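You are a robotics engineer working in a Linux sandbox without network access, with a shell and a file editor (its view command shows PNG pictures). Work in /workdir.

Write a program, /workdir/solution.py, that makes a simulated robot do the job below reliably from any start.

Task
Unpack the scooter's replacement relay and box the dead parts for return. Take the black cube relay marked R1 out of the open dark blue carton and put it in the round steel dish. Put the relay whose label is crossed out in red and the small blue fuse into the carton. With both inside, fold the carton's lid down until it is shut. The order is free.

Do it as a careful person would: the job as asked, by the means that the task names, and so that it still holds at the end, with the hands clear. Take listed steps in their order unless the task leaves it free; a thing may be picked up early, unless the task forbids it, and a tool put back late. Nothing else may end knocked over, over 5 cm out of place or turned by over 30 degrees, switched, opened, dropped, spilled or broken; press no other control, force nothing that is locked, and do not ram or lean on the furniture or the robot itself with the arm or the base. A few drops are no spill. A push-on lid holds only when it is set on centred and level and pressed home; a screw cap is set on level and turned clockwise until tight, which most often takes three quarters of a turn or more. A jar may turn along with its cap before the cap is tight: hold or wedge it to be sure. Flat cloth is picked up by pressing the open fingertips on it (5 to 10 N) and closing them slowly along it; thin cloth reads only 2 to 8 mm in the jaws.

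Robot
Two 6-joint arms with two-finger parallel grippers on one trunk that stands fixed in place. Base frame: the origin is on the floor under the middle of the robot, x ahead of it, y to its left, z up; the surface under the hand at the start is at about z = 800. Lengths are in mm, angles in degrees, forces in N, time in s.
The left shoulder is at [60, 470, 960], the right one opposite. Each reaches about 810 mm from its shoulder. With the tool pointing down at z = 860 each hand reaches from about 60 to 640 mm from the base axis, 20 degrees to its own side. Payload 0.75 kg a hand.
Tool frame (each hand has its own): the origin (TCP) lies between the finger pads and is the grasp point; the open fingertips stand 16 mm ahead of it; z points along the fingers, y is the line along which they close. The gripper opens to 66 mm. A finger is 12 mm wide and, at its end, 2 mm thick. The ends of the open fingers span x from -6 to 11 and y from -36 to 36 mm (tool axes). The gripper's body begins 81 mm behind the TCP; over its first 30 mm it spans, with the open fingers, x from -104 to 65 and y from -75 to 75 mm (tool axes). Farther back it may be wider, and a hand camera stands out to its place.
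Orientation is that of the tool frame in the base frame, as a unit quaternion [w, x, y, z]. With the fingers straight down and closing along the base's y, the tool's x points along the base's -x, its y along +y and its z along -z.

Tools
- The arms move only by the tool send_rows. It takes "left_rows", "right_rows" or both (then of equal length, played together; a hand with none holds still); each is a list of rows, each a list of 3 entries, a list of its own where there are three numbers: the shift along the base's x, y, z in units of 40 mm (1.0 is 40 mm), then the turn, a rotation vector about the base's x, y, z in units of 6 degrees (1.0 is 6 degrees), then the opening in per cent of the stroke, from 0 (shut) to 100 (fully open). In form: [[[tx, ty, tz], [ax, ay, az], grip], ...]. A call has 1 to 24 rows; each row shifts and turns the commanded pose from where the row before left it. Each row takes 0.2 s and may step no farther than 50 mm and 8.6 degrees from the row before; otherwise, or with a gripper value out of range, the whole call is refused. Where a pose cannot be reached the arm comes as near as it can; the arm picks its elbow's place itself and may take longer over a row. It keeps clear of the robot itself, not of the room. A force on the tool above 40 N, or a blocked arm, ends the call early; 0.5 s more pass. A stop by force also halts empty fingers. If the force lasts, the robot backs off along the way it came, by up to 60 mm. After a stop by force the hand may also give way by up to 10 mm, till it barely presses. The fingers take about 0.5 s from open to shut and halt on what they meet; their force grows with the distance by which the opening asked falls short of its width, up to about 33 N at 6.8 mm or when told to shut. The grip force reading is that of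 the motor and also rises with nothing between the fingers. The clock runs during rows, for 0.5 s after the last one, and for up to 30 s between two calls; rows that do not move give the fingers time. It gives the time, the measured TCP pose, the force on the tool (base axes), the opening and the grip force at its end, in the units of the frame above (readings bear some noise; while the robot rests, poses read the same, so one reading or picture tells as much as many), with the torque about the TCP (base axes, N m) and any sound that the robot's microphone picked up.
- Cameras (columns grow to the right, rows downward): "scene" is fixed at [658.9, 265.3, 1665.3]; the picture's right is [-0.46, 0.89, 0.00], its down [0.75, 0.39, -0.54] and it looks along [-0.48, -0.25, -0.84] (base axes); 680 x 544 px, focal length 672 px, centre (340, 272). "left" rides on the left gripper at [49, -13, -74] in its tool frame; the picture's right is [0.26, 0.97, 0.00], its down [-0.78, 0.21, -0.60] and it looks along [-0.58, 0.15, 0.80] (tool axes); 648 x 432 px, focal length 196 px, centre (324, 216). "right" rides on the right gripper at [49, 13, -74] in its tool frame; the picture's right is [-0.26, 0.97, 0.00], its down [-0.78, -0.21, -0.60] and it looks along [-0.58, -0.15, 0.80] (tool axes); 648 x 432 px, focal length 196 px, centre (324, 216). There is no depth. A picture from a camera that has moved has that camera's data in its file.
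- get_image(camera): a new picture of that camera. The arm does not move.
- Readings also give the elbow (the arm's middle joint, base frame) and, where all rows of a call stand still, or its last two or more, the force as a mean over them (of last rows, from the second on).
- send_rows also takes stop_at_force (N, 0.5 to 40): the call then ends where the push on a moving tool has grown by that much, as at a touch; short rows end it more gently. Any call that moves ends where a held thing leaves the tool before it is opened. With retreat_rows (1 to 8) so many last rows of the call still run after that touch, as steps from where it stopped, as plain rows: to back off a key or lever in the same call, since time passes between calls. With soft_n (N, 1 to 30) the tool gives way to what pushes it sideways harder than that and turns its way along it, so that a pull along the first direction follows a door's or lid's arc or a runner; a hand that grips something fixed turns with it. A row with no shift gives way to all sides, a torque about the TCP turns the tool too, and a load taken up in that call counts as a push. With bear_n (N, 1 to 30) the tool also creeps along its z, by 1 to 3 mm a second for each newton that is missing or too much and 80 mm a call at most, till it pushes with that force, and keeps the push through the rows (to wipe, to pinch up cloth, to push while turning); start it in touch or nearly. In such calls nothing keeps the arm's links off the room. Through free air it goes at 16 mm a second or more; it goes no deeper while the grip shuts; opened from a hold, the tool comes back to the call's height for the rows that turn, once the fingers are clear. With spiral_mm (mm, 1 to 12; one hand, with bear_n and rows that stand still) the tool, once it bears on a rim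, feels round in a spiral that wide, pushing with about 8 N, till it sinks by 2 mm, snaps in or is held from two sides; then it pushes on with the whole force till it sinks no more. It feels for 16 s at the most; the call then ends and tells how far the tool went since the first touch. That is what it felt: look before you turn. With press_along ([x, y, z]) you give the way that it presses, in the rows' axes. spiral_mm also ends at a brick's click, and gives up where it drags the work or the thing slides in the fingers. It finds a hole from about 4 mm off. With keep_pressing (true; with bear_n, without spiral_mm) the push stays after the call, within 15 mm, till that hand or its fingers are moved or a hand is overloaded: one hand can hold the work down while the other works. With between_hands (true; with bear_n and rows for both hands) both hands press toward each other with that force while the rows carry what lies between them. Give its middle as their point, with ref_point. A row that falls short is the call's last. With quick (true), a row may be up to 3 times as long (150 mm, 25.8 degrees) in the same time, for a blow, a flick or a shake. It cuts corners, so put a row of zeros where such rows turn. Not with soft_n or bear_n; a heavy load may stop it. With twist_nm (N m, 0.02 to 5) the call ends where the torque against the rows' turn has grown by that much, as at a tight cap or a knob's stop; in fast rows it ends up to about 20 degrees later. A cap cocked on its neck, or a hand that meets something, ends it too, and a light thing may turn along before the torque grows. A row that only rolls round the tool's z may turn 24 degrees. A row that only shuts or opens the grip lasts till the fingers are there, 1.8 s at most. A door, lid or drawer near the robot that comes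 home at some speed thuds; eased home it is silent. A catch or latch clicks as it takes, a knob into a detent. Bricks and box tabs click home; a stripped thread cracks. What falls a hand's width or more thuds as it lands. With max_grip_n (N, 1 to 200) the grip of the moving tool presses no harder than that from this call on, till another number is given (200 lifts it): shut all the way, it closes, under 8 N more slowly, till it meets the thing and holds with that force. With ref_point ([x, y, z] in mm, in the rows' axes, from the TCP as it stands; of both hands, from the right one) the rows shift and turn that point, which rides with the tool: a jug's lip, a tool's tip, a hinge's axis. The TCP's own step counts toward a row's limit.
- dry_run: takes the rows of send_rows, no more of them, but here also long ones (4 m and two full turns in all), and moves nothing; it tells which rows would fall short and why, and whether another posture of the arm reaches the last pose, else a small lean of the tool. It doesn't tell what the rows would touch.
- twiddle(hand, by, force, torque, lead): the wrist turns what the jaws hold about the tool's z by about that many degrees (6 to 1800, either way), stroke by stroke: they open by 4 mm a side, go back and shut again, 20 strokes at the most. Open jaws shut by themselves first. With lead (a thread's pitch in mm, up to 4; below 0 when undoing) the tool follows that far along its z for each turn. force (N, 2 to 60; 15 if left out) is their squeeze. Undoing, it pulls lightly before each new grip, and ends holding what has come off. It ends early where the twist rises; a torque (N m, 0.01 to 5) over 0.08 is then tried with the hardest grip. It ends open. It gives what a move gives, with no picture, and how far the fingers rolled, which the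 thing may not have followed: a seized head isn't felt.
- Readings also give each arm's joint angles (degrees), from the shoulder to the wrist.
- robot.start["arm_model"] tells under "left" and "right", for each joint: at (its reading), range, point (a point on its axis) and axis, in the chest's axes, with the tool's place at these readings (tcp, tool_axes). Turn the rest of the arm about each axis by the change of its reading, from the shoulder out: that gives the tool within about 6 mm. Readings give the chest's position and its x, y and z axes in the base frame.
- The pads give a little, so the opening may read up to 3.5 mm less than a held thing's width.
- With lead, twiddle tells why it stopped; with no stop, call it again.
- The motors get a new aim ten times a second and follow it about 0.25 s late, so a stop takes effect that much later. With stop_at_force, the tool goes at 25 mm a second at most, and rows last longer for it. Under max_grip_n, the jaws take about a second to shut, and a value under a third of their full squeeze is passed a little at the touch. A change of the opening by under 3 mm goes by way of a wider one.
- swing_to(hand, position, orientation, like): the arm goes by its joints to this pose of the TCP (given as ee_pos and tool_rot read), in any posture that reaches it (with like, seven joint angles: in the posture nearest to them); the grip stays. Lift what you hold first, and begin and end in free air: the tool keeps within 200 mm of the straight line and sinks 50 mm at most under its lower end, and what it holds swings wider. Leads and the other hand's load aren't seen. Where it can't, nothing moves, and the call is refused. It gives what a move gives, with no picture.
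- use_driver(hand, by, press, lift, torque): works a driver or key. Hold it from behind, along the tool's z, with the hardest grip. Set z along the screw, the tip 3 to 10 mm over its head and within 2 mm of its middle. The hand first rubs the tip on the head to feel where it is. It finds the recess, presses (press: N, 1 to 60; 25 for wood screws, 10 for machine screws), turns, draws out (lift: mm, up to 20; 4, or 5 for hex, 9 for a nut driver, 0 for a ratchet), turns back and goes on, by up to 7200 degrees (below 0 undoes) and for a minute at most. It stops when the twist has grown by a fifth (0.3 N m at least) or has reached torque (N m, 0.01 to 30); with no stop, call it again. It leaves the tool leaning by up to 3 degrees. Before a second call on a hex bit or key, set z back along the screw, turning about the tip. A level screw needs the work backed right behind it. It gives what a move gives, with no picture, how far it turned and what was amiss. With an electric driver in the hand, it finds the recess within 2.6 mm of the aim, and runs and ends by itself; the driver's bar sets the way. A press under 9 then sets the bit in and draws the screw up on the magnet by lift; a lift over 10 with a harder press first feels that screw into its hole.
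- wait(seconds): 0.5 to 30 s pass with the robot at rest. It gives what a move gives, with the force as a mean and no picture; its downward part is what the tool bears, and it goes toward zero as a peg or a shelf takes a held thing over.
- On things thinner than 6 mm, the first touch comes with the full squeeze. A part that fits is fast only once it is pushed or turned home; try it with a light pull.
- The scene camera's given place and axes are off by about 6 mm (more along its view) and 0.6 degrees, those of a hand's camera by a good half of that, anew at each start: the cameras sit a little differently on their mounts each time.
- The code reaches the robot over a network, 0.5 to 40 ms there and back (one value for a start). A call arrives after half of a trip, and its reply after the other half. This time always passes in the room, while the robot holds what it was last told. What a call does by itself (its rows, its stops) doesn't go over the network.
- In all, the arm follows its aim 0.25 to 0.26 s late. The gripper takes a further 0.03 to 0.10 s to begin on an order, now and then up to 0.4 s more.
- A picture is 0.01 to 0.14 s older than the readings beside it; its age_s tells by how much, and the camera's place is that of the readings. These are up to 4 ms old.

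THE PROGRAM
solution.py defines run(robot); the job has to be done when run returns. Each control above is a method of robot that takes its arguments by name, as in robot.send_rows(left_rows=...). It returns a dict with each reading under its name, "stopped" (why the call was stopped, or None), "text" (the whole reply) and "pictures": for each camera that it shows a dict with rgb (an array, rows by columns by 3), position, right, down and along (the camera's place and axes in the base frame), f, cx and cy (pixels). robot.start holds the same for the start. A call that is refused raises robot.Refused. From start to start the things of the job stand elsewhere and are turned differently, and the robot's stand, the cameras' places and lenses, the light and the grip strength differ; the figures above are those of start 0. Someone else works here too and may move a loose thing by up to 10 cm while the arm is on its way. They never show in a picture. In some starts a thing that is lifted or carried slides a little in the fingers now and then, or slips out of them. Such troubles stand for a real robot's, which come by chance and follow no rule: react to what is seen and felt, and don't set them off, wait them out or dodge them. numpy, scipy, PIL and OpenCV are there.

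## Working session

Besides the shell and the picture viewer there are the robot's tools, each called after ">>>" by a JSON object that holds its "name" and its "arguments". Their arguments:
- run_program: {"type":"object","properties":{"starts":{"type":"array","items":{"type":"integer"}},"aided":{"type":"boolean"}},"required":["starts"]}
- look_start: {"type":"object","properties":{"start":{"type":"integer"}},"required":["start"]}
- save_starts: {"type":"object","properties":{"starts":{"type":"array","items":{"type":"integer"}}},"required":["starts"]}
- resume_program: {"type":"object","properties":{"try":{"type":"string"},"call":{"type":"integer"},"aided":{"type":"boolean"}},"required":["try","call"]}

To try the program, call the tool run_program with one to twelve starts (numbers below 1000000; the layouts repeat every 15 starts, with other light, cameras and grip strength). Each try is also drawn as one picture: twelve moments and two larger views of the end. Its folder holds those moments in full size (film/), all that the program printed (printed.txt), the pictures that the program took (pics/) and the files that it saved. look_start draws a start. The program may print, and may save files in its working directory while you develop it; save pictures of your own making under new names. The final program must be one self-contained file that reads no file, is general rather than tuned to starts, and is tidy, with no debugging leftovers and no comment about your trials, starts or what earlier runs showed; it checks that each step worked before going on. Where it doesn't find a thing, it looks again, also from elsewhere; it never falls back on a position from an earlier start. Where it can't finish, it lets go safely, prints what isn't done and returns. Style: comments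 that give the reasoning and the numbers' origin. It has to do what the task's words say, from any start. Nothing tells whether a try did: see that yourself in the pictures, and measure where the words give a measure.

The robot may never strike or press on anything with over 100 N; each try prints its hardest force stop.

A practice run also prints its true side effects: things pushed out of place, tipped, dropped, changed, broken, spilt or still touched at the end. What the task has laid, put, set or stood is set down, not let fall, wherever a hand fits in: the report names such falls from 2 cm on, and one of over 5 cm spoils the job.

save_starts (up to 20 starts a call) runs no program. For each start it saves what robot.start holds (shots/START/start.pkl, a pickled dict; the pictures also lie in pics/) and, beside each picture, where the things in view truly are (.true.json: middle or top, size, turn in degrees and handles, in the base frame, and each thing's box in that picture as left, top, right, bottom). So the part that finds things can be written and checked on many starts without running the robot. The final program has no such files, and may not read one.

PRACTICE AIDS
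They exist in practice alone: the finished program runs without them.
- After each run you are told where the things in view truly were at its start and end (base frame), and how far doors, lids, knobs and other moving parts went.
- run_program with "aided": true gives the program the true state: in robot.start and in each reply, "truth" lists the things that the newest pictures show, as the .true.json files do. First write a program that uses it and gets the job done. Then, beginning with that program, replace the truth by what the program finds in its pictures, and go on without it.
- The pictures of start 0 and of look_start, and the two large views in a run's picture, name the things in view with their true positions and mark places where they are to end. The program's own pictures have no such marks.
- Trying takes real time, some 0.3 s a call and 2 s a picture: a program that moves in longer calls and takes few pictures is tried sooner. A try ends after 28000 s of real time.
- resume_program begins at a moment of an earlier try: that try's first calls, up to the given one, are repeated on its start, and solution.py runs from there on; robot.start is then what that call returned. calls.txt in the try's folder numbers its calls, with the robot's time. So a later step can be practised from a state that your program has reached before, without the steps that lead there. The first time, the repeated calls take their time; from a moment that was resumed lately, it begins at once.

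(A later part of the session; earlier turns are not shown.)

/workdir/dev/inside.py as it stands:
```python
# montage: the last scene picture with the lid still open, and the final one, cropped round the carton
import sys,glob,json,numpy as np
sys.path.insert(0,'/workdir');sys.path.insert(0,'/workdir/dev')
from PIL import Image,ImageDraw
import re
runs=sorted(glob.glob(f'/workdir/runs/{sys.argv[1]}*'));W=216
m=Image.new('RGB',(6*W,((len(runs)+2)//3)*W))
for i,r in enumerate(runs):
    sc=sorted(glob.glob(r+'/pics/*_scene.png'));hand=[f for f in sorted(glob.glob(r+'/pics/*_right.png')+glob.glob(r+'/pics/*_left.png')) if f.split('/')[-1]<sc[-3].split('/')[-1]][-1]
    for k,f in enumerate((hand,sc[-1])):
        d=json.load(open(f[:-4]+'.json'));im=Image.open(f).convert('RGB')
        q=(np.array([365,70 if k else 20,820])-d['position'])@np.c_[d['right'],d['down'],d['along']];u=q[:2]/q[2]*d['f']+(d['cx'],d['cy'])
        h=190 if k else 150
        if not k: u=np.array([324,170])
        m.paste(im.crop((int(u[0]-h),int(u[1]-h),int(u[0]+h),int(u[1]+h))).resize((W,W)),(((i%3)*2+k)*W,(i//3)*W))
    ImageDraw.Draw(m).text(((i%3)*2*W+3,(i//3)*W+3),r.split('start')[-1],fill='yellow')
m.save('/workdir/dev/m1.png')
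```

>>> {"name": "run_program", "arguments": {"starts": [61001,62002,63003,64004,65005,66006,67007,68008,69009,70010,71011,72012]}}

```text
start 61001: the program ran to its end; ended at 214 s after 220 calls; force stops 0; side effects: none; picture: runs/036_start61001/film.png
truly, at the start (base frame, mm): relay middle [390.0, 50.0, 824.0], turned -90.0 degrees; steel dish middle [388.0, 290.0, 812.0], turned -88.0 degrees; crossed-out relay middle [430.0, -209.0, 820.0], turned -51.0 degrees; controller carton top [390.0, 50.0, 804.0], turned -90.0 degrees; blown fuse middle [347.0, -130.0, 802.0], turned -90.0 degrees; controller carton middle [390.0, 50.0, 836.0], turned -90.0 degrees; carton lid middle [472.0, 50.0, 949.0], turned to 95.0 degrees (shut 0.0, open 170.0); blue ring lug middle [541.0, -76.0, 803.0], turned -85.0 degrees; relay middle [560.0, 50.0, 820.0], turned -40.0 degrees; green ring lug middle [575.0, -64.0, 803.0], turned -89.0 degrees
truly, at the end (base frame, mm): relay middle [390.0, 291.0, 824.0], turned -90.0 degrees; steel dish middle [387.0, 291.0, 812.0], turned -88.0 degrees; controller carton middle [389.0, 53.0, 836.0], turned -90.0 degrees; carton lid middle [389.0, 53.0, 874.0], turned to -0.0 degrees (shut 0.0, open 170.0); socket wrench middle [565.0, -284.0, 806.0], turned -81.0 degrees; right bench drawer middle [405.0, -240.0, 684.0], slid to 0.0 (shut 0.0, open 320.0)
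truly, parts that move: carton lid turns from 0 (shut) to 170 (open) degrees: 95 at the start, -0 to 95 on the way, -0 at the end; right bench drawer slides from 0 (shut) to 320 (open) mm: 0 at the start, 0 to 0 on the way, 0 at the end; left bench drawer slides from 0 (shut) to 320 (open) mm: 0 at the start, 0 to 0 on the way, 0 at the end; tester power switch turns from -16 (shut) to 16 (open) degrees: -16 at the start, -16 to -16 on the way, -16 at the end; relay test button slides from 0 (shut) to 4 (open) mm: -0 at the start, -0 to -0 on the way, -0 at the end
The relay R1 is in its place.
The blue fuse is in its place.
The crossed-out relay is in its place.
The lid is shut.

start 62002: the program ran to its end; ended at 214 s after 224 calls; force stops 0; side effects: none; picture: runs/036_start62002/film.png
truly, at the start (base frame, mm): relay middle [340.0, 50.0, 824.0], turned -90.0 degrees; steel dish middle [347.0, 288.0, 812.0], turned 73.0 degrees; crossed-out relay middle [417.0, -114.0, 820.0], turned 125.0 degrees; controller carton top [340.0, 50.0, 804.0], turned -90.0 degrees; blown fuse middle [297.0, -130.0, 802.0], turned -90.0 degrees; controller carton middle [340.0, 50.0, 836.0], turned -90.0 degrees; carton lid middle [422.0, 50.0, 949.0], turned to 95.0 degrees (shut 0.0, open 170.0); relay middle [530.0, 180.0, 820.0], turned -76.0 degrees; blue ring lug middle [491.0, -76.0, 803.0], turned -85.0 degrees; relay middle [510.0, 50.0, 820.0], turned -40.0 degrees; green ring lug middle [525.0, -64.0, 803.0], turned -89.0 degrees; lead battery middle [540.0, 390.0, 851.0], turned 2.0 degrees; car fuse middle [587.0, 248.0, 802.0], turned -60.0 degrees; yellow ring lug middle [559.0, -52.0, 803.0], turned -93.0 degrees; socket wrench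 middle [515.0, -284.0, 806.0], turned -82.0 degrees
truly, at the end (base frame, mm): relay middle [347.0, 289.0, 824.0], turned -90.0 degrees; steel dish middle [347.0, 288.0, 812.0], turned 73.0 degrees; controller carton middle [337.0, 51.0, 836.0], turned -90.0 degrees; carton lid middle [337.0, 51.0, 874.0], turned to -0.0 degrees (shut 0.0, open 170.0); socket wrench middle [515.0, -284.0, 806.0], turned -82.0 degrees; lead battery middle [540.0, 390.0, 851.0], turned 2.0 degrees; right bench drawer middle [355.0, -240.0, 684.0], slid to 0.0 (shut 0.0, open 320.0); insulating tape middle [520.0, -440.0, 809.0], turned -90.0 degrees; relay middle [530.0, 180.0, 820.0], turned -76.0 degrees; left bench drawer middle [355.0, 440.0, 684.0], slid to 0.0 (shut 0.0, open 320.0); red bench probe middle [528.0, 454.0, 805.0], turned -174.0 degrees; blue ring lug middle [491.0, -76.0, 803.0], turned -85.0 degrees
truly, parts that move: carton lid turns from 0 (shut) to 170 (open) degrees: 95 at the start, -0 to 95.1 on the way, -0 at the end; left bench drawer slides from 0 (shut) to 320 (open) mm: 0 at the start, 0 to 0 on the way, 0 at the end; right bench drawer slides from 0 (shut) to 320 (open) mm: 0 at the start, 0 to 0 on the way, 0 at the end; tester power switch turns from -16 (shut) to 16 (open) degrees: -16 at the start, -16 to -16 on the way, -16 at the end
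The relay R1 is in its place.
The blue fuse is in its place.
The crossed-out relay is in its place.
The lid is shut.

start 63003: the program ran to its end; ended at 208 s after 215 calls; force stops 0; side effects: none; picture: runs/036_start63003/film.png
truly, at the start (base frame, mm): relay middle [340.0, 0.0, 824.0], turned -90.0 degrees; steel dish middle [275.0, 257.0, 812.0], turned -133.0 degrees; crossed-out relay middle [385.0, -231.0, 820.0], turned 105.0 degrees; controller carton top [340.0, 0.0, 804.0], turned -90.0 degrees; blown fuse middle [297.0, -180.0, 802.0], turned -90.0 degrees; controller carton middle [340.0, 0.0, 836.0], turned -90.0 degrees; carton lid middle [422.0, 0.0, 949.0], turned to 95.0 degrees (shut 0.0, open 170.0); blue ring lug middle [491.0, -126.0, 803.0], turned -85.0 degrees; relay middle [510.0, 0.0, 820.0], turned -40.0 degrees; relay middle [530.0, 130.0, 820.0], turned -76.0 degrees; green ring lug middle [525.0, -114.0, 803.0], turned -89.0 degrees; yellow ring lug middle [559.0, -102.0, 803.0], turned -93.0 degrees
truly, at the end (base frame, mm): relay middle [271.0, 260.0, 824.0], turned -89.0 degrees; steel dish middle [275.0, 257.0, 812.0], turned -133.0 degrees; controller carton middle [338.0, -2.0, 836.0], turned -90.0 degrees; carton lid middle [338.0, -2.0, 874.0], turned to -0.0 degrees (shut 0.0, open 170.0); socket wrench middle [515.0, -334.0, 806.0], turned -81.0 degrees; lead battery middle [540.0, 340.0, 851.0], turned 2.0 degrees; right bench drawer middle [355.0, -290.0, 684.0], slid to 0.0 (shut 0.0, open 320.0); blue ring lug middle [491.0, -126.0, 803.0], turned -85.0 degrees; left bench drawer middle [355.0, 390.0, 684.0], slid to 0.0 (shut 0.0, open 320.0); red bench probe middle [528.0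, 404.0, 805.0], turned -174.0 degrees; insulating tape middle [520.0, -490.0, 809.0], turned -90.0 degrees; relay middle [530.0, 130.0, 820.0], turned -76.0 degrees; green ring lug middle [525.0, -114.0, 803.0], turned -89.0 degrees; blue phase wire middle [573.0, -229.0, 804.0]
truly, parts that move: carton lid turns from 0 (shut) to 170 (open) degrees: 95 at the start, -0 to 95 on the way, -0 at the end; left bench drawer slides from 0 (shut) to 320 (open) mm: 0 at the start, 0 to 0 on the way, 0 at the end; right bench drawer slides from 0 (shut) to 320 (open) mm: 0 at the start, 0 to 0 on the way, 0 at the end; tester power switch turns from -16 (shut) to 16 (open) degrees: -16 at the start, -16 to -16 on the way, -16 at the end; relay test button slides from 0 (shut) to 4 (open) mm: -0 at the start, -0 to -0 on the way, -0 at the end
The relay R1 is in its place.
The blue fuse is in its place.
The crossed-out relay is in its place.
The lid is shut.

start 64004: the program ran to its end; ended at 213 s after 220 calls; force stops 0; side effects: none; picture: runs/036_start64004/film.png
truly, at the start (base frame, mm): relay middle [390.0, 0.0, 824.0], turned -90.0 degrees; steel dish middle [403.0, 170.0, 812.0], turned 13.0 degrees; crossed-out relay middle [509.0, -223.0, 820.0], turned -39.0 degrees; controller carton top [390.0, 0.0, 804.0], turned -90.0 degrees; blown fuse middle [347.0, -180.0, 802.0], turned -90.0 degrees; controller carton middle [390.0, 0.0, 836.0], turned -90.0 degrees; carton lid middle [472.0, 0.0, 949.0], turned to 95.0 degrees (shut 0.0, open 170.0); blue ring lug middle [541.0, -126.0, 803.0], turned -85.0 degrees; relay middle [560.0, 0.0, 820.0], turned -40.0 degrees; relay middle [580.0, 130.0, 820.0], turned -76.0 degrees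; green ring lug middle [575.0, -114.0, 803.0], turned -89.0 degrees
truly, at the end (base frame, mm): relay middle [405.0, 172.0, 824.0], turned -90.0 degrees; steel dish middle [403.0, 171.0, 812.0], turned 13.0 degrees; controller carton middle [388.0, 6.0, 836.0], turned -90.0 degrees; carton lid middle [388.0, 6.0, 874.0], turned to -0.0 degrees (shut 0.0, open 170.0); socket wrench middle [565.0, -334.0, 806.0], turned -81.0 degrees; lead battery middle [590.0, 340.0, 851.0], turned 2.0 degrees; right bench drawer middle [405.0, -290.0, 684.0], slid to 0.0 (shut 0.0, open 320.0); left bench drawer middle [405.0, 390.0, 684.0], slid to 0.0 (shut 0.0, open 320.0)
truly, parts that move: carton lid turns from 0 (shut) to 170 (open) degrees: 95 at the start, 0 to 95.1 on the way, -0 at the end; left bench drawer slides from 0 (shut) to 320 (open) mm: 0 at the start, 0 to 0 on the way, 0 at the end; right bench drawer slides from 0 (shut) to 320 (open) mm: 0 at the start, 0 to 0 on the way, 0 at the end; tester power switch turns from -16 (shut) to 16 (open) degrees: -16 at the start, -16 to -16 on the way, -16 at the end; relay test button slides from 0 (shut) to 4 (open) mm: -0 at the start, -0 to -0 on the way, -0 at the end
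The relay R1 is in its place.
The blue fuse is in its place.
The crossed-out relay is in its place.
The lid is shut.

start 65005: the program ran to its end; ended at 205 s after 210 calls; force stops 0; side effects: none; picture: runs/036_start65005/film.png
truly, at the start (base frame, mm): relay middle [340.0, 50.0, 824.0], turned -90.0 degrees; steel dish middle [298.0, 302.0, 812.0], turned 126.0 degrees; crossed-out relay middle [448.0, -182.0, 820.0], turned 10.0 degrees; controller carton top [340.0, 50.0, 804.0], turned -90.0 degrees; blown fuse middle [297.0, -130.0, 802.0], turned -90.0 degrees; controller carton middle [340.0, 50.0, 836.0], turned -90.0 degrees; carton lid middle [422.0, 50.0, 949.0], turned to 95.0 degrees (shut 0.0, open 170.0); relay middle [530.0, 180.0, 820.0], turned -76.0 degrees; blue ring lug middle [491.0, -76.0, 803.0], turned -85.0 degrees; relay middle [510.0, 50.0, 820.0], turned -40.0 degrees; green ring lug middle [525.0, -64.0, 803.0], turned -89.0 degrees; lead battery middle [540.0, 390.0, 851.0], turned 2.0 degrees; yellow ring lug middle [559.0, -52.0, 803.0], turned -93.0 degrees; car fuse middle [587.0, 249.0, 802.0], turned -60.0 degrees; black ring lug middle [595.0, 58.0, 803.0], turned -90.0 degrees
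truly, at the end (base frame, mm): relay middle [296.0, 305.0, 824.0], turned -89.0 degrees; steel dish middle [297.0, 303.0, 812.0], turned 126.0 degrees; controller carton middle [336.0, 52.0, 836.0], turned -90.0 degrees; carton lid middle [336.0, 52.0, 874.0], turned to -0.0 degrees (shut 0.0, open 170.0); socket wrench middle [515.0, -284.0, 806.0], turned -81.0 degrees; lead battery middle [540.0, 390.0, 851.0], turned 2.0 degrees; right bench drawer middle [355.0, -240.0, 684.0], slid to 0.0 (shut 0.0, open 320.0); insulating tape middle [520.0, -440.0, 809.0], turned -90.0 degrees; relay middle [530.0, 180.0, 820.0], turned -76.0 degrees; left bench drawer middle [355.0, 440.0, 684.0], slid to 0.0 (shut 0.0, open 320.0); red bench probe middle [528.0, 454.0, 805.0], turned -174.0 degrees; blue ring lug middle [491.0, -76.0, 803.0], turned -85.0 degrees
truly, parts that move: carton lid turns from 0 (shut) to 170 (open) degrees: 95 at the start, -0 to 95.2 on the way, -0 at the end; left bench drawer slides from 0 (shut) to 320 (open) mm: 0 at the start, 0 to 0 on the way, 0 at the end; right bench drawer slides from 0 (shut) to 320 (open) mm: 0 at the start, 0 to 0 on the way, 0 at the end
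The relay R1 is in its place.
The blue fuse is in its place.
The crossed-out relay is in its place.
The lid is shut.

start 66006: the program ran to its end; ended at 208 s after 216 calls; force stops 0; side effects: none; picture: runs/036_start66006/film.png
truly, at the start (base frame, mm): relay middle [340.0, 0.0, 824.0], turned -90.0 degrees; steel dish middle [411.0, 191.0, 812.0], turned 99.0 degrees; crossed-out relay middle [361.0, -284.0, 820.0], turned -76.0 degrees; controller carton top [340.0, 0.0, 804.0], turned -90.0 degrees; blown fuse middle [297.0, -180.0, 802.0], turned -90.0 degrees; controller carton middle [340.0, 0.0, 836.0], turned -90.0 degrees; carton lid middle [422.0, 0.0, 949.0], turned to 95.0 degrees (shut 0.0, open 170.0); blue ring lug middle [491.0, -126.0, 803.0], turned -85.0 degrees; relay middle [530.0, 130.0, 820.0], turned -76.0 degrees; green ring lug middle [525.0, -114.0, 803.0], turned -89.0 degrees; socket wrench middle [515.0, -334.0, 806.0], turned -81.0 degrees; yellow ring lug middle [559.0, -102.0, 803.0], turned -93.0 degrees; blue phase wire middle [573.0, -229.0, 804.0]; green phase wire middle [594.0, -214.0, 804.0]
truly, at the end (base frame, mm): relay middle [412.0, 194.0, 824.0], turned -91.0 degrees; steel dish middle [411.0, 191.0, 812.0], turned 99.0 degrees; controller carton middle [337.0, 2.0, 836.0], turned -90.0 degrees; carton lid middle [337.0, 2.0, 874.0], turned to -0.0 degrees (shut 0.0, open 170.0); lead battery middle [540.0, 340.0, 851.0], turned 2.0 degrees; socket wrench middle [515.0, -334.0, 806.0], turned -81.0 degrees; right bench drawer middle [355.0, -290.0, 684.0], slid to 0.0 (shut 0.0, open 320.0); left bench drawer middle [355.0, 390.0, 684.0], slid to 0.0 (shut 0.0, open 320.0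); red bench probe middle [528.0, 404.0, 805.0], turned -174.0 degrees; blue ring lug middle [491.0, -126.0, 803.0], turned -85.0 degrees; insulating tape middle [520.0, -490.0, 809.0], turned -90.0 degrees; relay middle [530.0, 130.0, 820.0], turned -76.0 degrees
truly, parts that move: carton lid turns from 0 (shut) to 170 (open) degrees: 95 at the start, -0 to 95 on the way, -0 at the end; left bench drawer slides from 0 (shut) to 320 (open) mm: 0 at the start, 0 to 0 on the way, 0 at the end; right bench drawer slides from 0 (shut) to 320 (open) mm: 0 at the start, 0 to 0 on the way, 0 at the end; tester power switch turns from -16 (shut) to 16 (open) degrees: -16 at the start, -16 to -16 on the way, -16 at the end; relay test button slides from 0 (shut) to 4 (open) mm: -0 at the start, -0 to -0 on the way, -0 at the end
The relay R1 is in its place.
The blue fuse is in its place.
The crossed-out relay is in its place.
The lid is shut.

start 67007: the program ran to its end; ended at 202 s after 211 calls; force stops 0; side effects: none; picture: runs/036_start67007/film.png
truly, at the start (base frame, mm): relay middle [340.0, 0.0, 824.0], turned -90.0 degrees; steel dish middle [307.0, 317.0, 812.0], turned -2.0 degrees; crossed-out relay middle [379.0, -224.0, 820.0], turned -45.0 degrees; controller carton top [340.0, 0.0, 804.0], turned -90.0 degrees; blown fuse middle [297.0, -180.0, 802.0], turned -90.0 degrees; controller carton middle [340.0, 0.0, 836.0], turned -90.0 degrees; carton lid middle [422.0, 0.0, 949.0], turned to 95.0 degrees (shut 0.0, open 170.0); relay middle [510.0, 0.0, 820.0], turned -40.0 degrees; relay middle [530.0, 130.0, 820.0], turned -76.0 degrees; blue ring lug middle [491.0, -126.0, 803.0], turned -85.0 degrees; green ring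 lug middle [525.0, -114.0, 803.0], turned -89.0 degrees
truly, at the end (base frame, mm): relay middle [304.0, 319.0, 824.0], turned -45.0 degrees; steel dish middle [307.0, 317.0, 812.0], turned -2.0 degrees; controller carton middle [338.0, 4.0, 836.0], turned -90.0 degrees; carton lid middle [338.0, 4.0, 874.0], turned to -0.0 degrees (shut 0.0, open 170.0); socket wrench middle [515.0, -334.0, 806.0], turned -81.0 degrees; lead battery middle [540.0, 340.0, 851.0], turned 2.0 degrees; right bench drawer middle [355.0, -290.0, 684.0], slid to 0.0 (shut 0.0, open 320.0); left bench drawer middle [355.0, 390.0, 684.0], slid to 0.0 (shut 0.0, open 320.0); blue ring lug middle [491.0, -126.0, 803.0], turned -85.0 degrees; red bench probe middle [528.0, 404.0, 805.0], turned -174.0 degrees; insulating tape middle [520.0, -490.0, 809.0], turned -90.0 degrees; relay middle [530.0, 130.0, 820.0], turned -76.0 degrees
truly, parts that move: carton lid turns from 0 (shut) to 170 (open) degrees: 95 at the start, -0 to 95.1 on the way, -0 at the end; left bench drawer slides from 0 (shut) to 320 (open) mm: 0 at the start, 0 to 0 on the way, 0 at the end; right bench drawer slides from 0 (shut) to 320 (open) mm: 0 at the start, 0 to 0 on the way, 0 at the end; tester power switch turns from -16 (shut) to 16 (open) degrees: -16 at the start, -16 to -16 on the way, -16 at the end; relay test button slides from 0 (shut) to 4 (open) mm: -0 at the start, -0 to -0 on the way, -0 at the end
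The relay R1 is in its place.
The blue fuse is in its place.
The crossed-out relay is in its place.
The lid is shut.

start 68008: the program ran to its end; ended at 210 s after 225 calls; force stops 0; side effects: none; picture: runs/036_start68008/film.png
truly, at the start (base frame, mm): relay middle [390.0, 0.0, 824.0], turned -90.0 degrees; steel dish middle [364.0, 204.0, 812.0], turned 17.0 degrees; crossed-out relay middle [425.0, -198.0, 820.0], turned 110.0 degrees; controller carton top [390.0, 0.0, 804.0], turned -90.0 degrees; blown fuse middle [347.0, -180.0, 802.0], turned -90.0 degrees; controller carton middle [390.0, 0.0, 836.0], turned -90.0 degrees; carton lid middle [472.0, 0.0, 949.0], turned to 95.0 degrees (shut 0.0, open 170.0); blue ring lug middle [541.0, -126.0, 803.0], turned -85.0 degrees; relay middle [560.0, 0.0, 820.0], turned -40.0 degrees; green ring lug middle [575.0, -114.0, 803.0], turned -89.0 degrees; relay middle [580.0, 130.0, 820.0], turned -76.0 degrees; socket wrench middle [565.0, -334.0, 806.0], turned -81.0 degrees
truly, at the end (base frame, mm): relay middle [365.0, 206.0, 824.0], turned -90.0 degrees; steel dish middle [364.0, 204.0, 812.0], turned 17.0 degrees; controller carton middle [388.0, 4.0, 836.0], turned -90.0 degrees; carton lid middle [388.0, 4.0, 874.0], turned to -0.0 degrees (shut 0.0, open 170.0); right bench drawer middle [405.0, -290.0, 684.0], slid to 0.0 (shut 0.0, open 320.0); socket wrench middle [565.0, -334.0, 806.0], turned -81.0 degrees; lead battery middle [590.0, 340.0, 851.0], turned 2.0 degrees; left bench drawer middle [405.0, 390.0, 684.0], slid to 0.0 (shut 0.0, open 320.0)
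truly, parts that move: carton lid turns from 0 (shut) to 170 (open) degrees: 95 at the start, -0 to 95 on the way, -0 at the end; left bench drawer slides from 0 (shut) to 320 (open) mm: 0 at the start, 0 to 0 on the way, 0 at the end; right bench drawer slides from 0 (shut) to 320 (open) mm: 0 at the start, 0 to 0 on the way, 0 at the end; tester power switch turns from -16 (shut) to 16 (open) degrees: -16 at the start, -16 to -16 on the way, -16 at the end; relay test button slides from 0 (shut) to 4 (open) mm: -0 at the start, -0 to -0 on the way, -0 at the end
The relay R1 is in its place.
The blue fuse is in its place.
The crossed-out relay is in its place.
The lid is shut.

start 69009: the program ran to its end; ended at 197 s after 214 calls; force stops 0; side effects: none; picture: runs/036_start69009/film.png
truly, at the start (base frame, mm): relay middle [340.0, 0.0, 824.0], turned -90.0 degrees; steel dish middle [362.0, 307.0, 812.0], turned -2.0 degrees; crossed-out relay middle [355.0, -253.0, 820.0], turned -12.0 degrees; controller carton top [340.0, 0.0, 804.0], turned -90.0 degrees; blown fuse middle [297.0, -180.0, 802.0], turned -90.0 degrees; controller carton middle [340.0, 0.0, 836.0], turned -90.0 degrees; carton lid middle [422.0, 0.0, 949.0], turned to 95.0 degrees (shut 0.0, open 170.0); blue ring lug middle [491.0, -126.0, 803.0], turned -85.0 degrees; green ring lug middle [525.0, -114.0, 803.0], turned -89.0 degrees; relay middle [510.0, 0.0, 820.0], turned -40.0 degrees; yellow ring lug middle [559.0, -102.0, 803.0], turned -93.0 degrees; socket wrench middle [515.0, -334.0, 806.0], turned -82.0 degrees; blue phase wire middle [573.0, -229.0, 804.0]; relay middle [530.0, 130.0, 820.0], turned -76.0 degrees; green phase wire middle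 [594.0, -214.0, 804.0]; yellow phase wire middle [614.0, -200.0, 804.0]
truly, at the end (base frame, mm): relay middle [361.0, 310.0, 824.0], turned -45.0 degrees; steel dish middle [362.0, 307.0, 812.0], turned -2.0 degrees; controller carton middle [337.0, 2.0, 836.0], turned -90.0 degrees; carton lid middle [337.0, 2.0, 874.0], turned to -0.0 degrees (shut 0.0, open 170.0); lead battery middle [540.0, 340.0, 851.0], turned 2.0 degrees; socket wrench middle [515.0, -334.0, 806.0], turned -82.0 degrees; right bench drawer middle [355.0, -290.0, 684.0], slid to 0.0 (shut 0.0, open 320.0); left bench drawer middle [355.0, 390.0, 684.0], slid to 0.0 (shut 0.0, open 320.0); red bench probe middle [528.0, 404.0, 805.0], turned -174.0 degrees; blue ring lug middle [491.0, -126.0, 803.0], turned -85.0 degrees; insulating tape middle [520.0, -490.0, 809.0], turned -90.0 degrees; relay middle [530.0, 130.0, 820.0], turned -76.0 degrees
truly, parts that move: carton lid turns from 0 (shut) to 170 (open) degrees: 95 at the start, -0 to 95 on the way, -0 at the end; left bench drawer slides from 0 (shut) to 320 (open) mm: 0 at the start, 0 to 0 on the way, 0 at the end; right bench drawer slides from 0 (shut) to 320 (open) mm: 0 at the start, 0 to 0 on the way, 0 at the end
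The relay R1 is in its place.
The blue fuse is in its place.
The crossed-out relay is in its place.
The lid is shut.

start 70010: the program ran to its end; ended at 208 s after 220 calls; force stops 0; side effects: none; picture: runs/036_start70010/film.png
truly, at the start (base frame, mm): relay middle [390.0, 0.0, 824.0], turned -90.0 degrees; steel dish middle [367.0, 301.0, 812.0], turned 82.0 degrees; crossed-out relay middle [446.0, -219.0, 820.0], turned 90.0 degrees; controller carton top [390.0, 0.0, 804.0], turned -90.0 degrees; blown fuse middle [347.0, -180.0, 802.0], turned -90.0 degrees; controller carton middle [390.0, 0.0, 836.0], turned -90.0 degrees; carton lid middle [472.0, 0.0, 949.0], turned to 95.0 degrees (shut 0.0, open 170.0); blue ring lug middle [541.0, -126.0, 803.0], turned -85.0 degrees; green ring lug middle [575.0, -114.0, 803.0], turned -89.0 degrees; relay middle [560.0, 0.0, 820.0], turned -40.0 degrees; socket wrench middle [565.0, -334.0, 806.0], turned -81.0 degrees; yellow ring lug middle [609.0, -102.0, 803.0], turned -93.0 degrees
truly, at the end (base frame, mm): relay middle [366.0, 303.0, 824.0], turned -90.0 degrees; steel dish middle [368.0, 300.0, 812.0], turned 82.0 degrees; controller carton middle [387.0, 7.0, 836.0], turned -90.0 degrees; carton lid middle [387.0, 7.0, 874.0], turned to -0.0 degrees (shut 0.0, open 170.0); right bench drawer middle [405.0, -290.0, 684.0], slid to 0.0 (shut 0.0, open 320.0); socket wrench middle [565.0, -334.0, 806.0], turned -81.0 degrees; lead battery middle [590.0, 340.0, 851.0], turned 2.0 degrees; left bench drawer middle [405.0, 390.0, 684.0], slid to 0.0 (shut 0.0, open 320.0)
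truly, parts that move: carton lid turns from 0 (shut) to 170 (open) degrees: 95 at the start, -0 to 95 on the way, -0 at the end; left bench drawer slides from 0 (shut) to 320 (open) mm: 0 at the start, 0 to 0 on the way, 0 at the end; right bench drawer slides from 0 (shut) to 320 (open) mm: 0 at the start, 0 to 0 on the way, 0 at the end; tester power switch turns from -16 (shut) to 16 (open) degrees: -16 at the start, -16 to -16 on the way, -16 at the end; relay test button slides from 0 (shut) to 4 (open) mm: -0 at the start, -0 to -0 on the way, -0 at the end
The relay R1 is in its place.
The blue fuse is in its place.
The crossed-out relay is in its place.
The lid is shut.

start 71011: the program ran to its end; ended at 202 s after 211 calls; force stops 0; side effects: none; picture: runs/036_start71011/film.png
truly, at the start (base frame, mm): relay middle [340.0, 0.0, 824.0], turned -90.0 degrees; steel dish middle [339.0, 273.0, 812.0], turned 136.0 degrees; crossed-out relay middle [296.0, -262.0, 820.0], turned 140.0 degrees; controller carton top [340.0, 0.0, 804.0], turned -90.0 degrees; blown fuse middle [297.0, -180.0, 802.0], turned -90.0 degrees; controller carton middle [340.0, 0.0, 836.0], turned -90.0 degrees; carton lid middle [422.0, 0.0, 949.0], turned to 95.0 degrees (shut 0.0, open 170.0); blue ring lug middle [491.0, -126.0, 803.0], turned -85.0 degrees; relay middle [530.0, 130.0, 820.0], turned -76.0 degrees; relay middle [510.0, 0.0, 820.0], turned -40.0 degrees; green ring lug middle [525.0, -114.0, 803.0], turned -89.0 degrees
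truly, at the end (base frame, mm): relay middle [340.0, 276.0, 824.0], turned -90.0 degrees; steel dish middle [340.0, 273.0, 812.0], turned 136.0 degrees; controller carton middle [339.0, 3.0, 836.0], turned -90.0 degrees; carton lid middle [339.0, 3.0, 874.0], turned to -0.0 degrees (shut 0.0, open 170.0); socket wrench middle [515.0, -334.0, 806.0], turned -81.0 degrees; lead battery middle [540.0, 340.0, 851.0], turned 2.0 degrees; right bench drawer middle [355.0, -290.0, 684.0], slid to 0.0 (shut 0.0, open 320.0); left bench drawer middle [355.0, 390.0, 684.0], slid to 0.0 (shut 0.0, open 320.0); red bench probe middle [528.0, 404.0, 805.0], turned -174.0 degrees; insulating tape middle [520.0, -490.0, 809.0], turned -90.0 degrees; relay middle [530.0, 130.0, 820.0], turned -76.0 degrees; blue phase wire middle [573.0, -229.0, 804.0]
truly, parts that move: carton lid turns from 0 (shut) to 170 (open) degrees: 95 at the start, -0 to 95 on the way, -0 at the end; left bench drawer slides from 0 (shut) to 320 (open) mm: 0 at the start, 0 to 0 on the way, 0 at the end; right bench drawer slides from 0 (shut) to 320 (open) mm: 0 at the start, 0 to 0 on the way, 0 at the end; tester power switch turns from -16 (shut) to 16 (open) degrees: -16 at the start, -16 to -16 on the way, -16 at the end
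The relay R1 is in its place.
The blue fuse is in its place.
The crossed-out relay is in its place.
The lid is shut.

start 72012: the program ran to its end; ended at 215 s after 219 calls; force stops 0; side effects: none; picture: runs/036_start72012/film.png
truly, at the start (base frame, mm): relay middle [340.0, 0.0, 824.0], turned -90.0 degrees; steel dish middle [336.0, 223.0, 812.0], turned 6.0 degrees; crossed-out relay middle [445.0, -176.0, 820.0], turned -93.0 degrees; controller carton top [340.0, 0.0, 804.0], turned -90.0 degrees; blown fuse middle [297.0, -180.0, 802.0], turned -90.0 degrees; controller carton middle [340.0, 0.0, 836.0], turned -90.0 degrees; carton lid middle [422.0, 0.0, 949.0], turned to 95.0 degrees (shut 0.0, open 170.0); blue ring lug middle [491.0, -126.0, 803.0], turned -85.0 degrees; relay middle [530.0, 130.0, 820.0], turned -76.0 degrees; relay middle [510.0, 0.0, 820.0], turned -40.0 degrees; green ring lug middle [525.0, -114.0, 803.0], turned -89.0 degrees; yellow ring lug middle [559.0, -102.0, 803.0], turned -93.0 degrees
truly, at the end (base frame, mm): relay middle [337.0, 226.0, 824.0], turned -90.0 degrees; steel dish middle [336.0, 223.0, 812.0], turned 6.0 degrees; controller carton middle [335.0, -5.0, 836.0], turned -90.0 degrees; carton lid middle [335.0, -5.0, 874.0], turned to -0.0 degrees (shut 0.0, open 170.0); socket wrench middle [515.0, -334.0, 806.0], turned -81.0 degrees; lead battery middle [540.0, 340.0, 851.0], turned 2.0 degrees; right bench drawer middle [355.0, -290.0, 684.0], slid to 0.0 (shut 0.0, open 320.0); blue ring lug middle [491.0, -126.0, 803.0], turned -85.0 degrees; left bench drawer middle [355.0, 390.0, 684.0], slid to 0.0 (shut 0.0, open 320.0); red bench probe middle [528.0, 404.0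, 805.0], turned -174.0 degrees; insulating tape middle [520.0, -490.0, 809.0], turned -90.0 degrees; relay middle [530.0, 130.0, 820.0], turned -76.0 degrees; green ring lug middle [525.0, -114.0, 803.0], turned -89.0 degrees; blue phase wire middle [573.0, -229.0, 804.0]
truly, parts that move: carton lid turns from 0 (shut) to 170 (open) degrees: 95 at the start, -0 to 95 on the way, -0 at the end; left bench drawer slides from 0 (shut) to 320 (open) mm: 0 at the start, 0 to 0 on the way, 0 at the end; right bench drawer slides from 0 (shut) to 320 (open) mm: 0 at the start, 0 to 0 on the way, 0 at the end; tester power switch turns from -16 (shut) to 16 (open) degrees: -16 at the start, -16 to -16 on the way, -16 at the end
The relay R1 is in its place.
The blue fuse is in its place.
The crossed-out relay is in its place.
The lid is shut.
```

>>> {"name": "run_program", "arguments": {"starts": [73013,74014,75015]}}

```text
start 73013: the program ran to its end; ended at 214 s after 220 calls; force stops 0; side effects: none; picture: runs/037_start73013/film.png
truly, at the start (base frame, mm): relay middle [390.0, 50.0, 824.0], turned -90.0 degrees; steel dish middle [357.0, 339.0, 812.0], turned 21.0 degrees; crossed-out relay middle [446.0, -279.0, 820.0], turned -101.0 degrees; controller carton top [390.0, 50.0, 804.0], turned -90.0 degrees; blown fuse middle [347.0, -130.0, 802.0], turned -90.0 degrees; controller carton middle [390.0, 50.0, 836.0], turned -90.0 degrees; carton lid middle [472.0, 50.0, 949.0], turned to 95.0 degrees (shut 0.0, open 170.0); relay middle [580.0, 180.0, 820.0], turned -76.0 degrees; relay middle [560.0, 50.0, 820.0], turned -40.0 degrees; blue ring lug middle [541.0, -76.0, 803.0], turned -85.0 degrees; green ring lug middle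 [575.0, -64.0, 803.0], turned -89.0 degrees
truly, at the end (base frame, mm): relay middle [356.0, 340.0, 824.0], turned -46.0 degrees; steel dish middle [357.0, 339.0, 812.0], turned 21.0 degrees; controller carton middle [393.0, 53.0, 836.0], turned -90.0 degrees; carton lid middle [393.0, 53.0, 874.0], turned to -0.0 degrees (shut 0.0, open 170.0); socket wrench middle [565.0, -284.0, 806.0], turned -81.0 degrees; right bench drawer middle [405.0, -240.0, 684.0], slid to 0.0 (shut 0.0, open 320.0); lead battery middle [590.0, 390.0, 851.0], turned 2.0 degrees
truly, parts that move: carton lid turns from 0 (shut) to 170 (open) degrees: 95 at the start, -0 to 95 on the way, -0 at the end; left bench drawer slides from 0 (shut) to 320 (open) mm: 0 at the start, 0 to 0 on the way, 0 at the end; right bench drawer slides from 0 (shut) to 320 (open) mm: 0 at the start, 0 to 0 on the way, 0 at the end; tester power switch turns from -16 (shut) to 16 (open) degrees: -16 at the start, -16 to -16 on the way, -16 at the end; relay test button slides from 0 (shut) to 4 (open) mm: -0 at the start, -0 to -0 on the way, -0 at the end
The relay R1 is in its place.
The blue fuse is in its place.
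The crossed-out relay is in its place.
The lid is shut.

start 74014: the program ran to its end; ended at 212 s after 219 calls; force stops 0; side effects: none; picture: runs/037_start74014/film.png
truly, at the start (base frame, mm): relay middle [340.0, 0.0, 824.0], turned -90.0 degrees; steel dish middle [347.0, 261.0, 812.0], turned -44.0 degrees; crossed-out relay middle [441.0, -225.0, 820.0], turned -58.0 degrees; controller carton top [340.0, 0.0, 804.0], turned -90.0 degrees; blown fuse middle [297.0, -180.0, 802.0], turned -90.0 degrees; controller carton middle [340.0, 0.0, 836.0], turned -90.0 degrees; carton lid middle [422.0, 0.0, 949.0], turned to 95.0 degrees (shut 0.0, open 170.0); relay middle [530.0, 130.0, 820.0], turned -76.0 degrees; blue ring lug middle [491.0, -126.0, 803.0], turned -85.0 degrees; relay middle [510.0, 0.0, 820.0], turned -40.0 degrees; green ring lug middle [525.0, -114.0, 803.0], turned -89.0 degrees; lead battery middle [540.0, 340.0, 851.0], turned 2.0 degrees; yellow ring lug middle [559.0, -102.0, 803.0], turned -93.0 degrees
truly, at the end (base frame, mm): relay middle [349.0, 265.0, 824.0], turned -90.0 degrees; steel dish middle [347.0, 261.0, 812.0], turned -44.0 degrees; controller carton middle [336.0, -3.0, 836.0], turned -90.0 degrees; carton lid middle [336.0, -3.0, 874.0], turned to -0.0 degrees (shut 0.0, open 170.0); lead battery middle [540.0, 340.0, 851.0], turned 2.0 degrees; socket wrench middle [515.0, -334.0, 806.0], turned -82.0 degrees; right bench drawer middle [355.0, -290.0, 684.0], slid to 0.0 (shut 0.0, open 320.0); blue ring lug middle [491.0, -126.0, 803.0], turned -85.0 degrees; red bench probe middle [528.0, 404.0, 805.0], turned -174.0 degrees; left bench drawer middle [355.0, 390.0, 684.0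], slid to 0.0 (shut 0.0, open 320.0); insulating tape middle [520.0, -490.0, 809.0], turned -90.0 degrees; relay middle [530.0, 130.0, 820.0], turned -76.0 degrees; green ring lug middle [525.0, -114.0, 803.0], turned -89.0 degrees
truly, parts that move: carton lid turns from 0 (shut) to 170 (open) degrees: 95 at the start, 0 to 95.1 on the way, -0 at the end; left bench drawer slides from 0 (shut) to 320 (open) mm: 0 at the start, 0 to 0 on the way, 0 at the end; right bench drawer slides from 0 (shut) to 320 (open) mm: 0 at the start, 0 to 0 on the way, 0 at the end; tester power switch turns from -16 (shut) to 16 (open) degrees: -16 at the start, -16 to -16 on the way, -16 at the end; relay test button slides from 0 (shut) to 4 (open) mm: -0 at the start, -0 to -0 on the way, -0 at the end
The relay R1 is in its place.
The blue fuse is in its place.
The crossed-out relay is in its place.
The lid is shut.

start 75015: the program ran to its end; ended at 211 s after 216 calls; force stops 0; side effects: none; picture: runs/037_start75015/film.png
truly, at the start (base frame, mm): relay middle [340.0, 50.0, 824.0], turned -90.0 degrees; steel dish middle [387.0, 262.0, 812.0], turned -74.0 degrees; crossed-out relay middle [336.0, -81.0, 820.0], turned 23.0 degrees; controller carton top [340.0, 50.0, 804.0], turned -90.0 degrees; blown fuse middle [297.0, -130.0, 802.0], turned -90.0 degrees; controller carton middle [340.0, 50.0, 836.0], turned -90.0 degrees; carton lid middle [422.0, 50.0, 949.0], turned to 95.0 degrees (shut 0.0, open 170.0); blue ring lug middle [491.0, -76.0, 803.0], turned -85.0 degrees; relay middle [510.0, 50.0, 820.0], turned -40.0 degrees; green ring lug middle [525.0, -64.0, 803.0], turned -89.0 degrees; relay middle [530.0, 180.0,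 820.0], turned -76.0 degrees; yellow ring lug middle [559.0, -52.0, 803.0], turned -93.0 degrees; blue phase wire middle [573.0, -179.0, 804.0]; socket wrench middle [515.0, -284.0, 806.0], turned -82.0 degrees
truly, at the end (base frame, mm): relay middle [390.0, 263.0, 824.0], turned -90.0 degrees; steel dish middle [386.0, 263.0, 812.0], turned -74.0 degrees; controller carton middle [338.0, 54.0, 836.0], turned -90.0 degrees; carton lid middle [338.0, 54.0, 874.0], turned to -0.0 degrees (shut 0.0, open 170.0); socket wrench middle [515.0, -284.0, 806.0], turned -82.0 degrees; lead battery middle [540.0, 390.0, 851.0], turned 2.0 degrees; right bench drawer middle [355.0, -240.0, 684.0], slid to 0.0 (shut 0.0, open 320.0); insulating tape middle [520.0, -440.0, 809.0], turned -90.0 degrees; relay middle [530.0, 180.0, 820.0], turned -76.0 degrees; left bench drawer middle [355.0, 440.0, 684.0], slid to 0.0 (shut 0.0, open 320.0); red bench probe middle [528.0, 454.0, 805.0], turned -174.0 degrees; blue ring lug middle [491.0, -76.0, 803.0], turned -85.0 degrees
truly, parts that move: carton lid turns from 0 (shut) to 170 (open) degrees: 95 at the start, -0 to 95 on the way, -0 at the end; left bench drawer slides from 0 (shut) to 320 (open) mm: 0 at the start, 0 to 0 on the way, 0 at the end; right bench drawer slides from 0 (shut) to 320 (open) mm: 0 at the start, 0 to 0 on the way, 0 at the end; tester power switch turns from -16 (shut) to 16 (open) degrees: -16 at the start, -16 to -16 on the way, -16 at the end; relay test button slides from 0 (shut) to 4 (open) mm: -0 at the start, -0 to -0 on the way, -0 at the end
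The relay R1 is in its place.
The blue fuse is in its place.
The crossed-out relay is in its place.
The lid is shut.
```

```bash
cd /workdir/dev && python inside.py '03[67]' && cmp ../solution.py ../runs/037_start75015/solution.py && cmp ../solution.py ../runs/036_start61001/solution.py && echo "solution.py is the file that ran"
```

```text
solution.py is the file that ran
```

View /workdir/dev/m1.png

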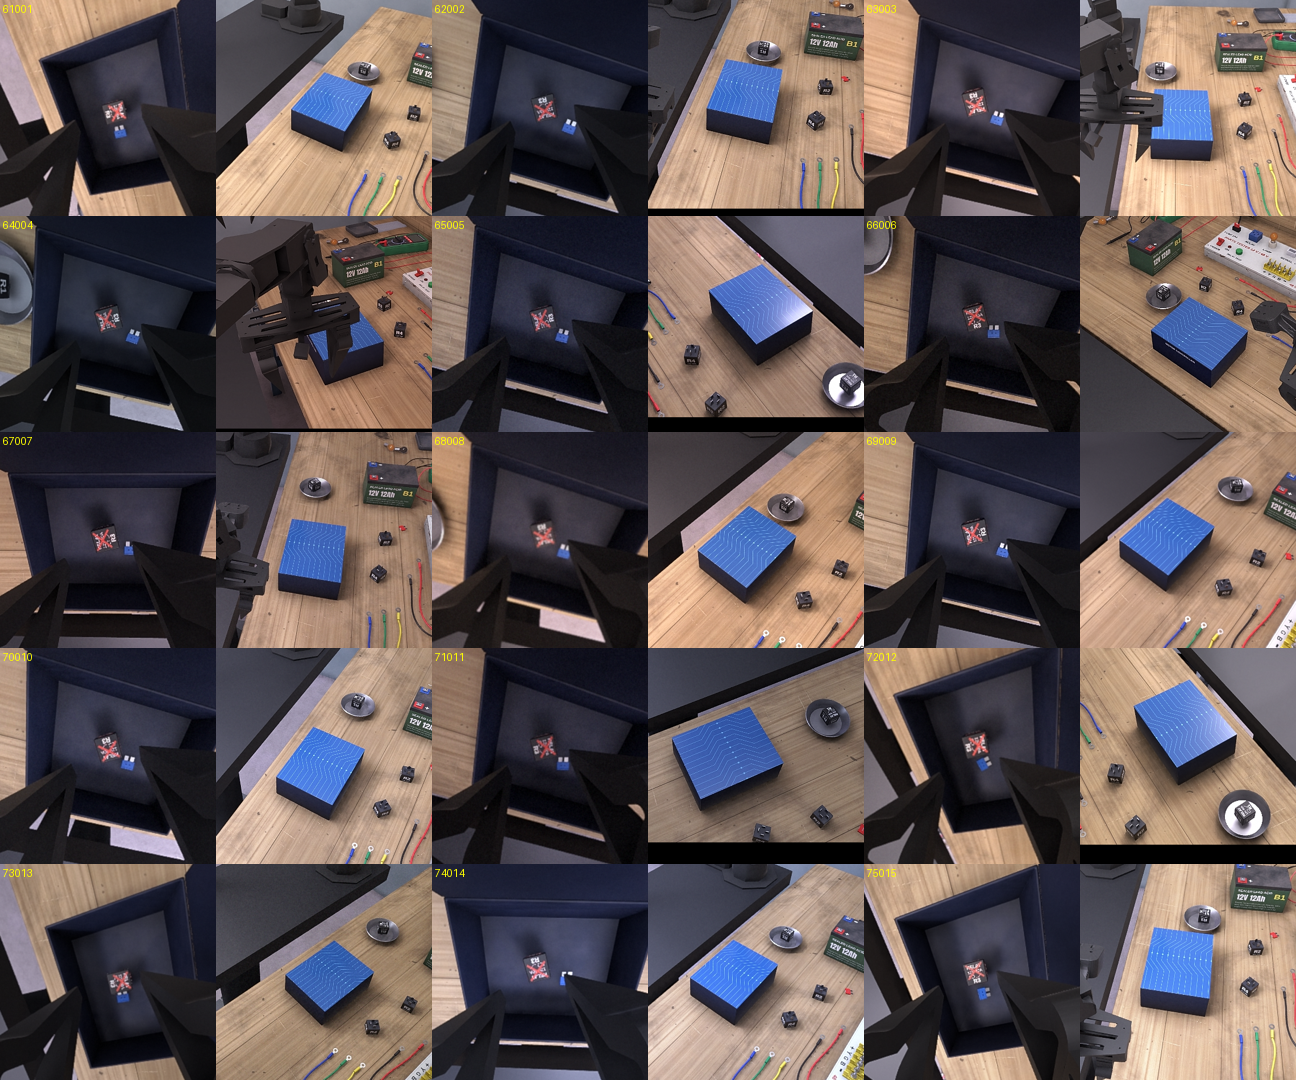

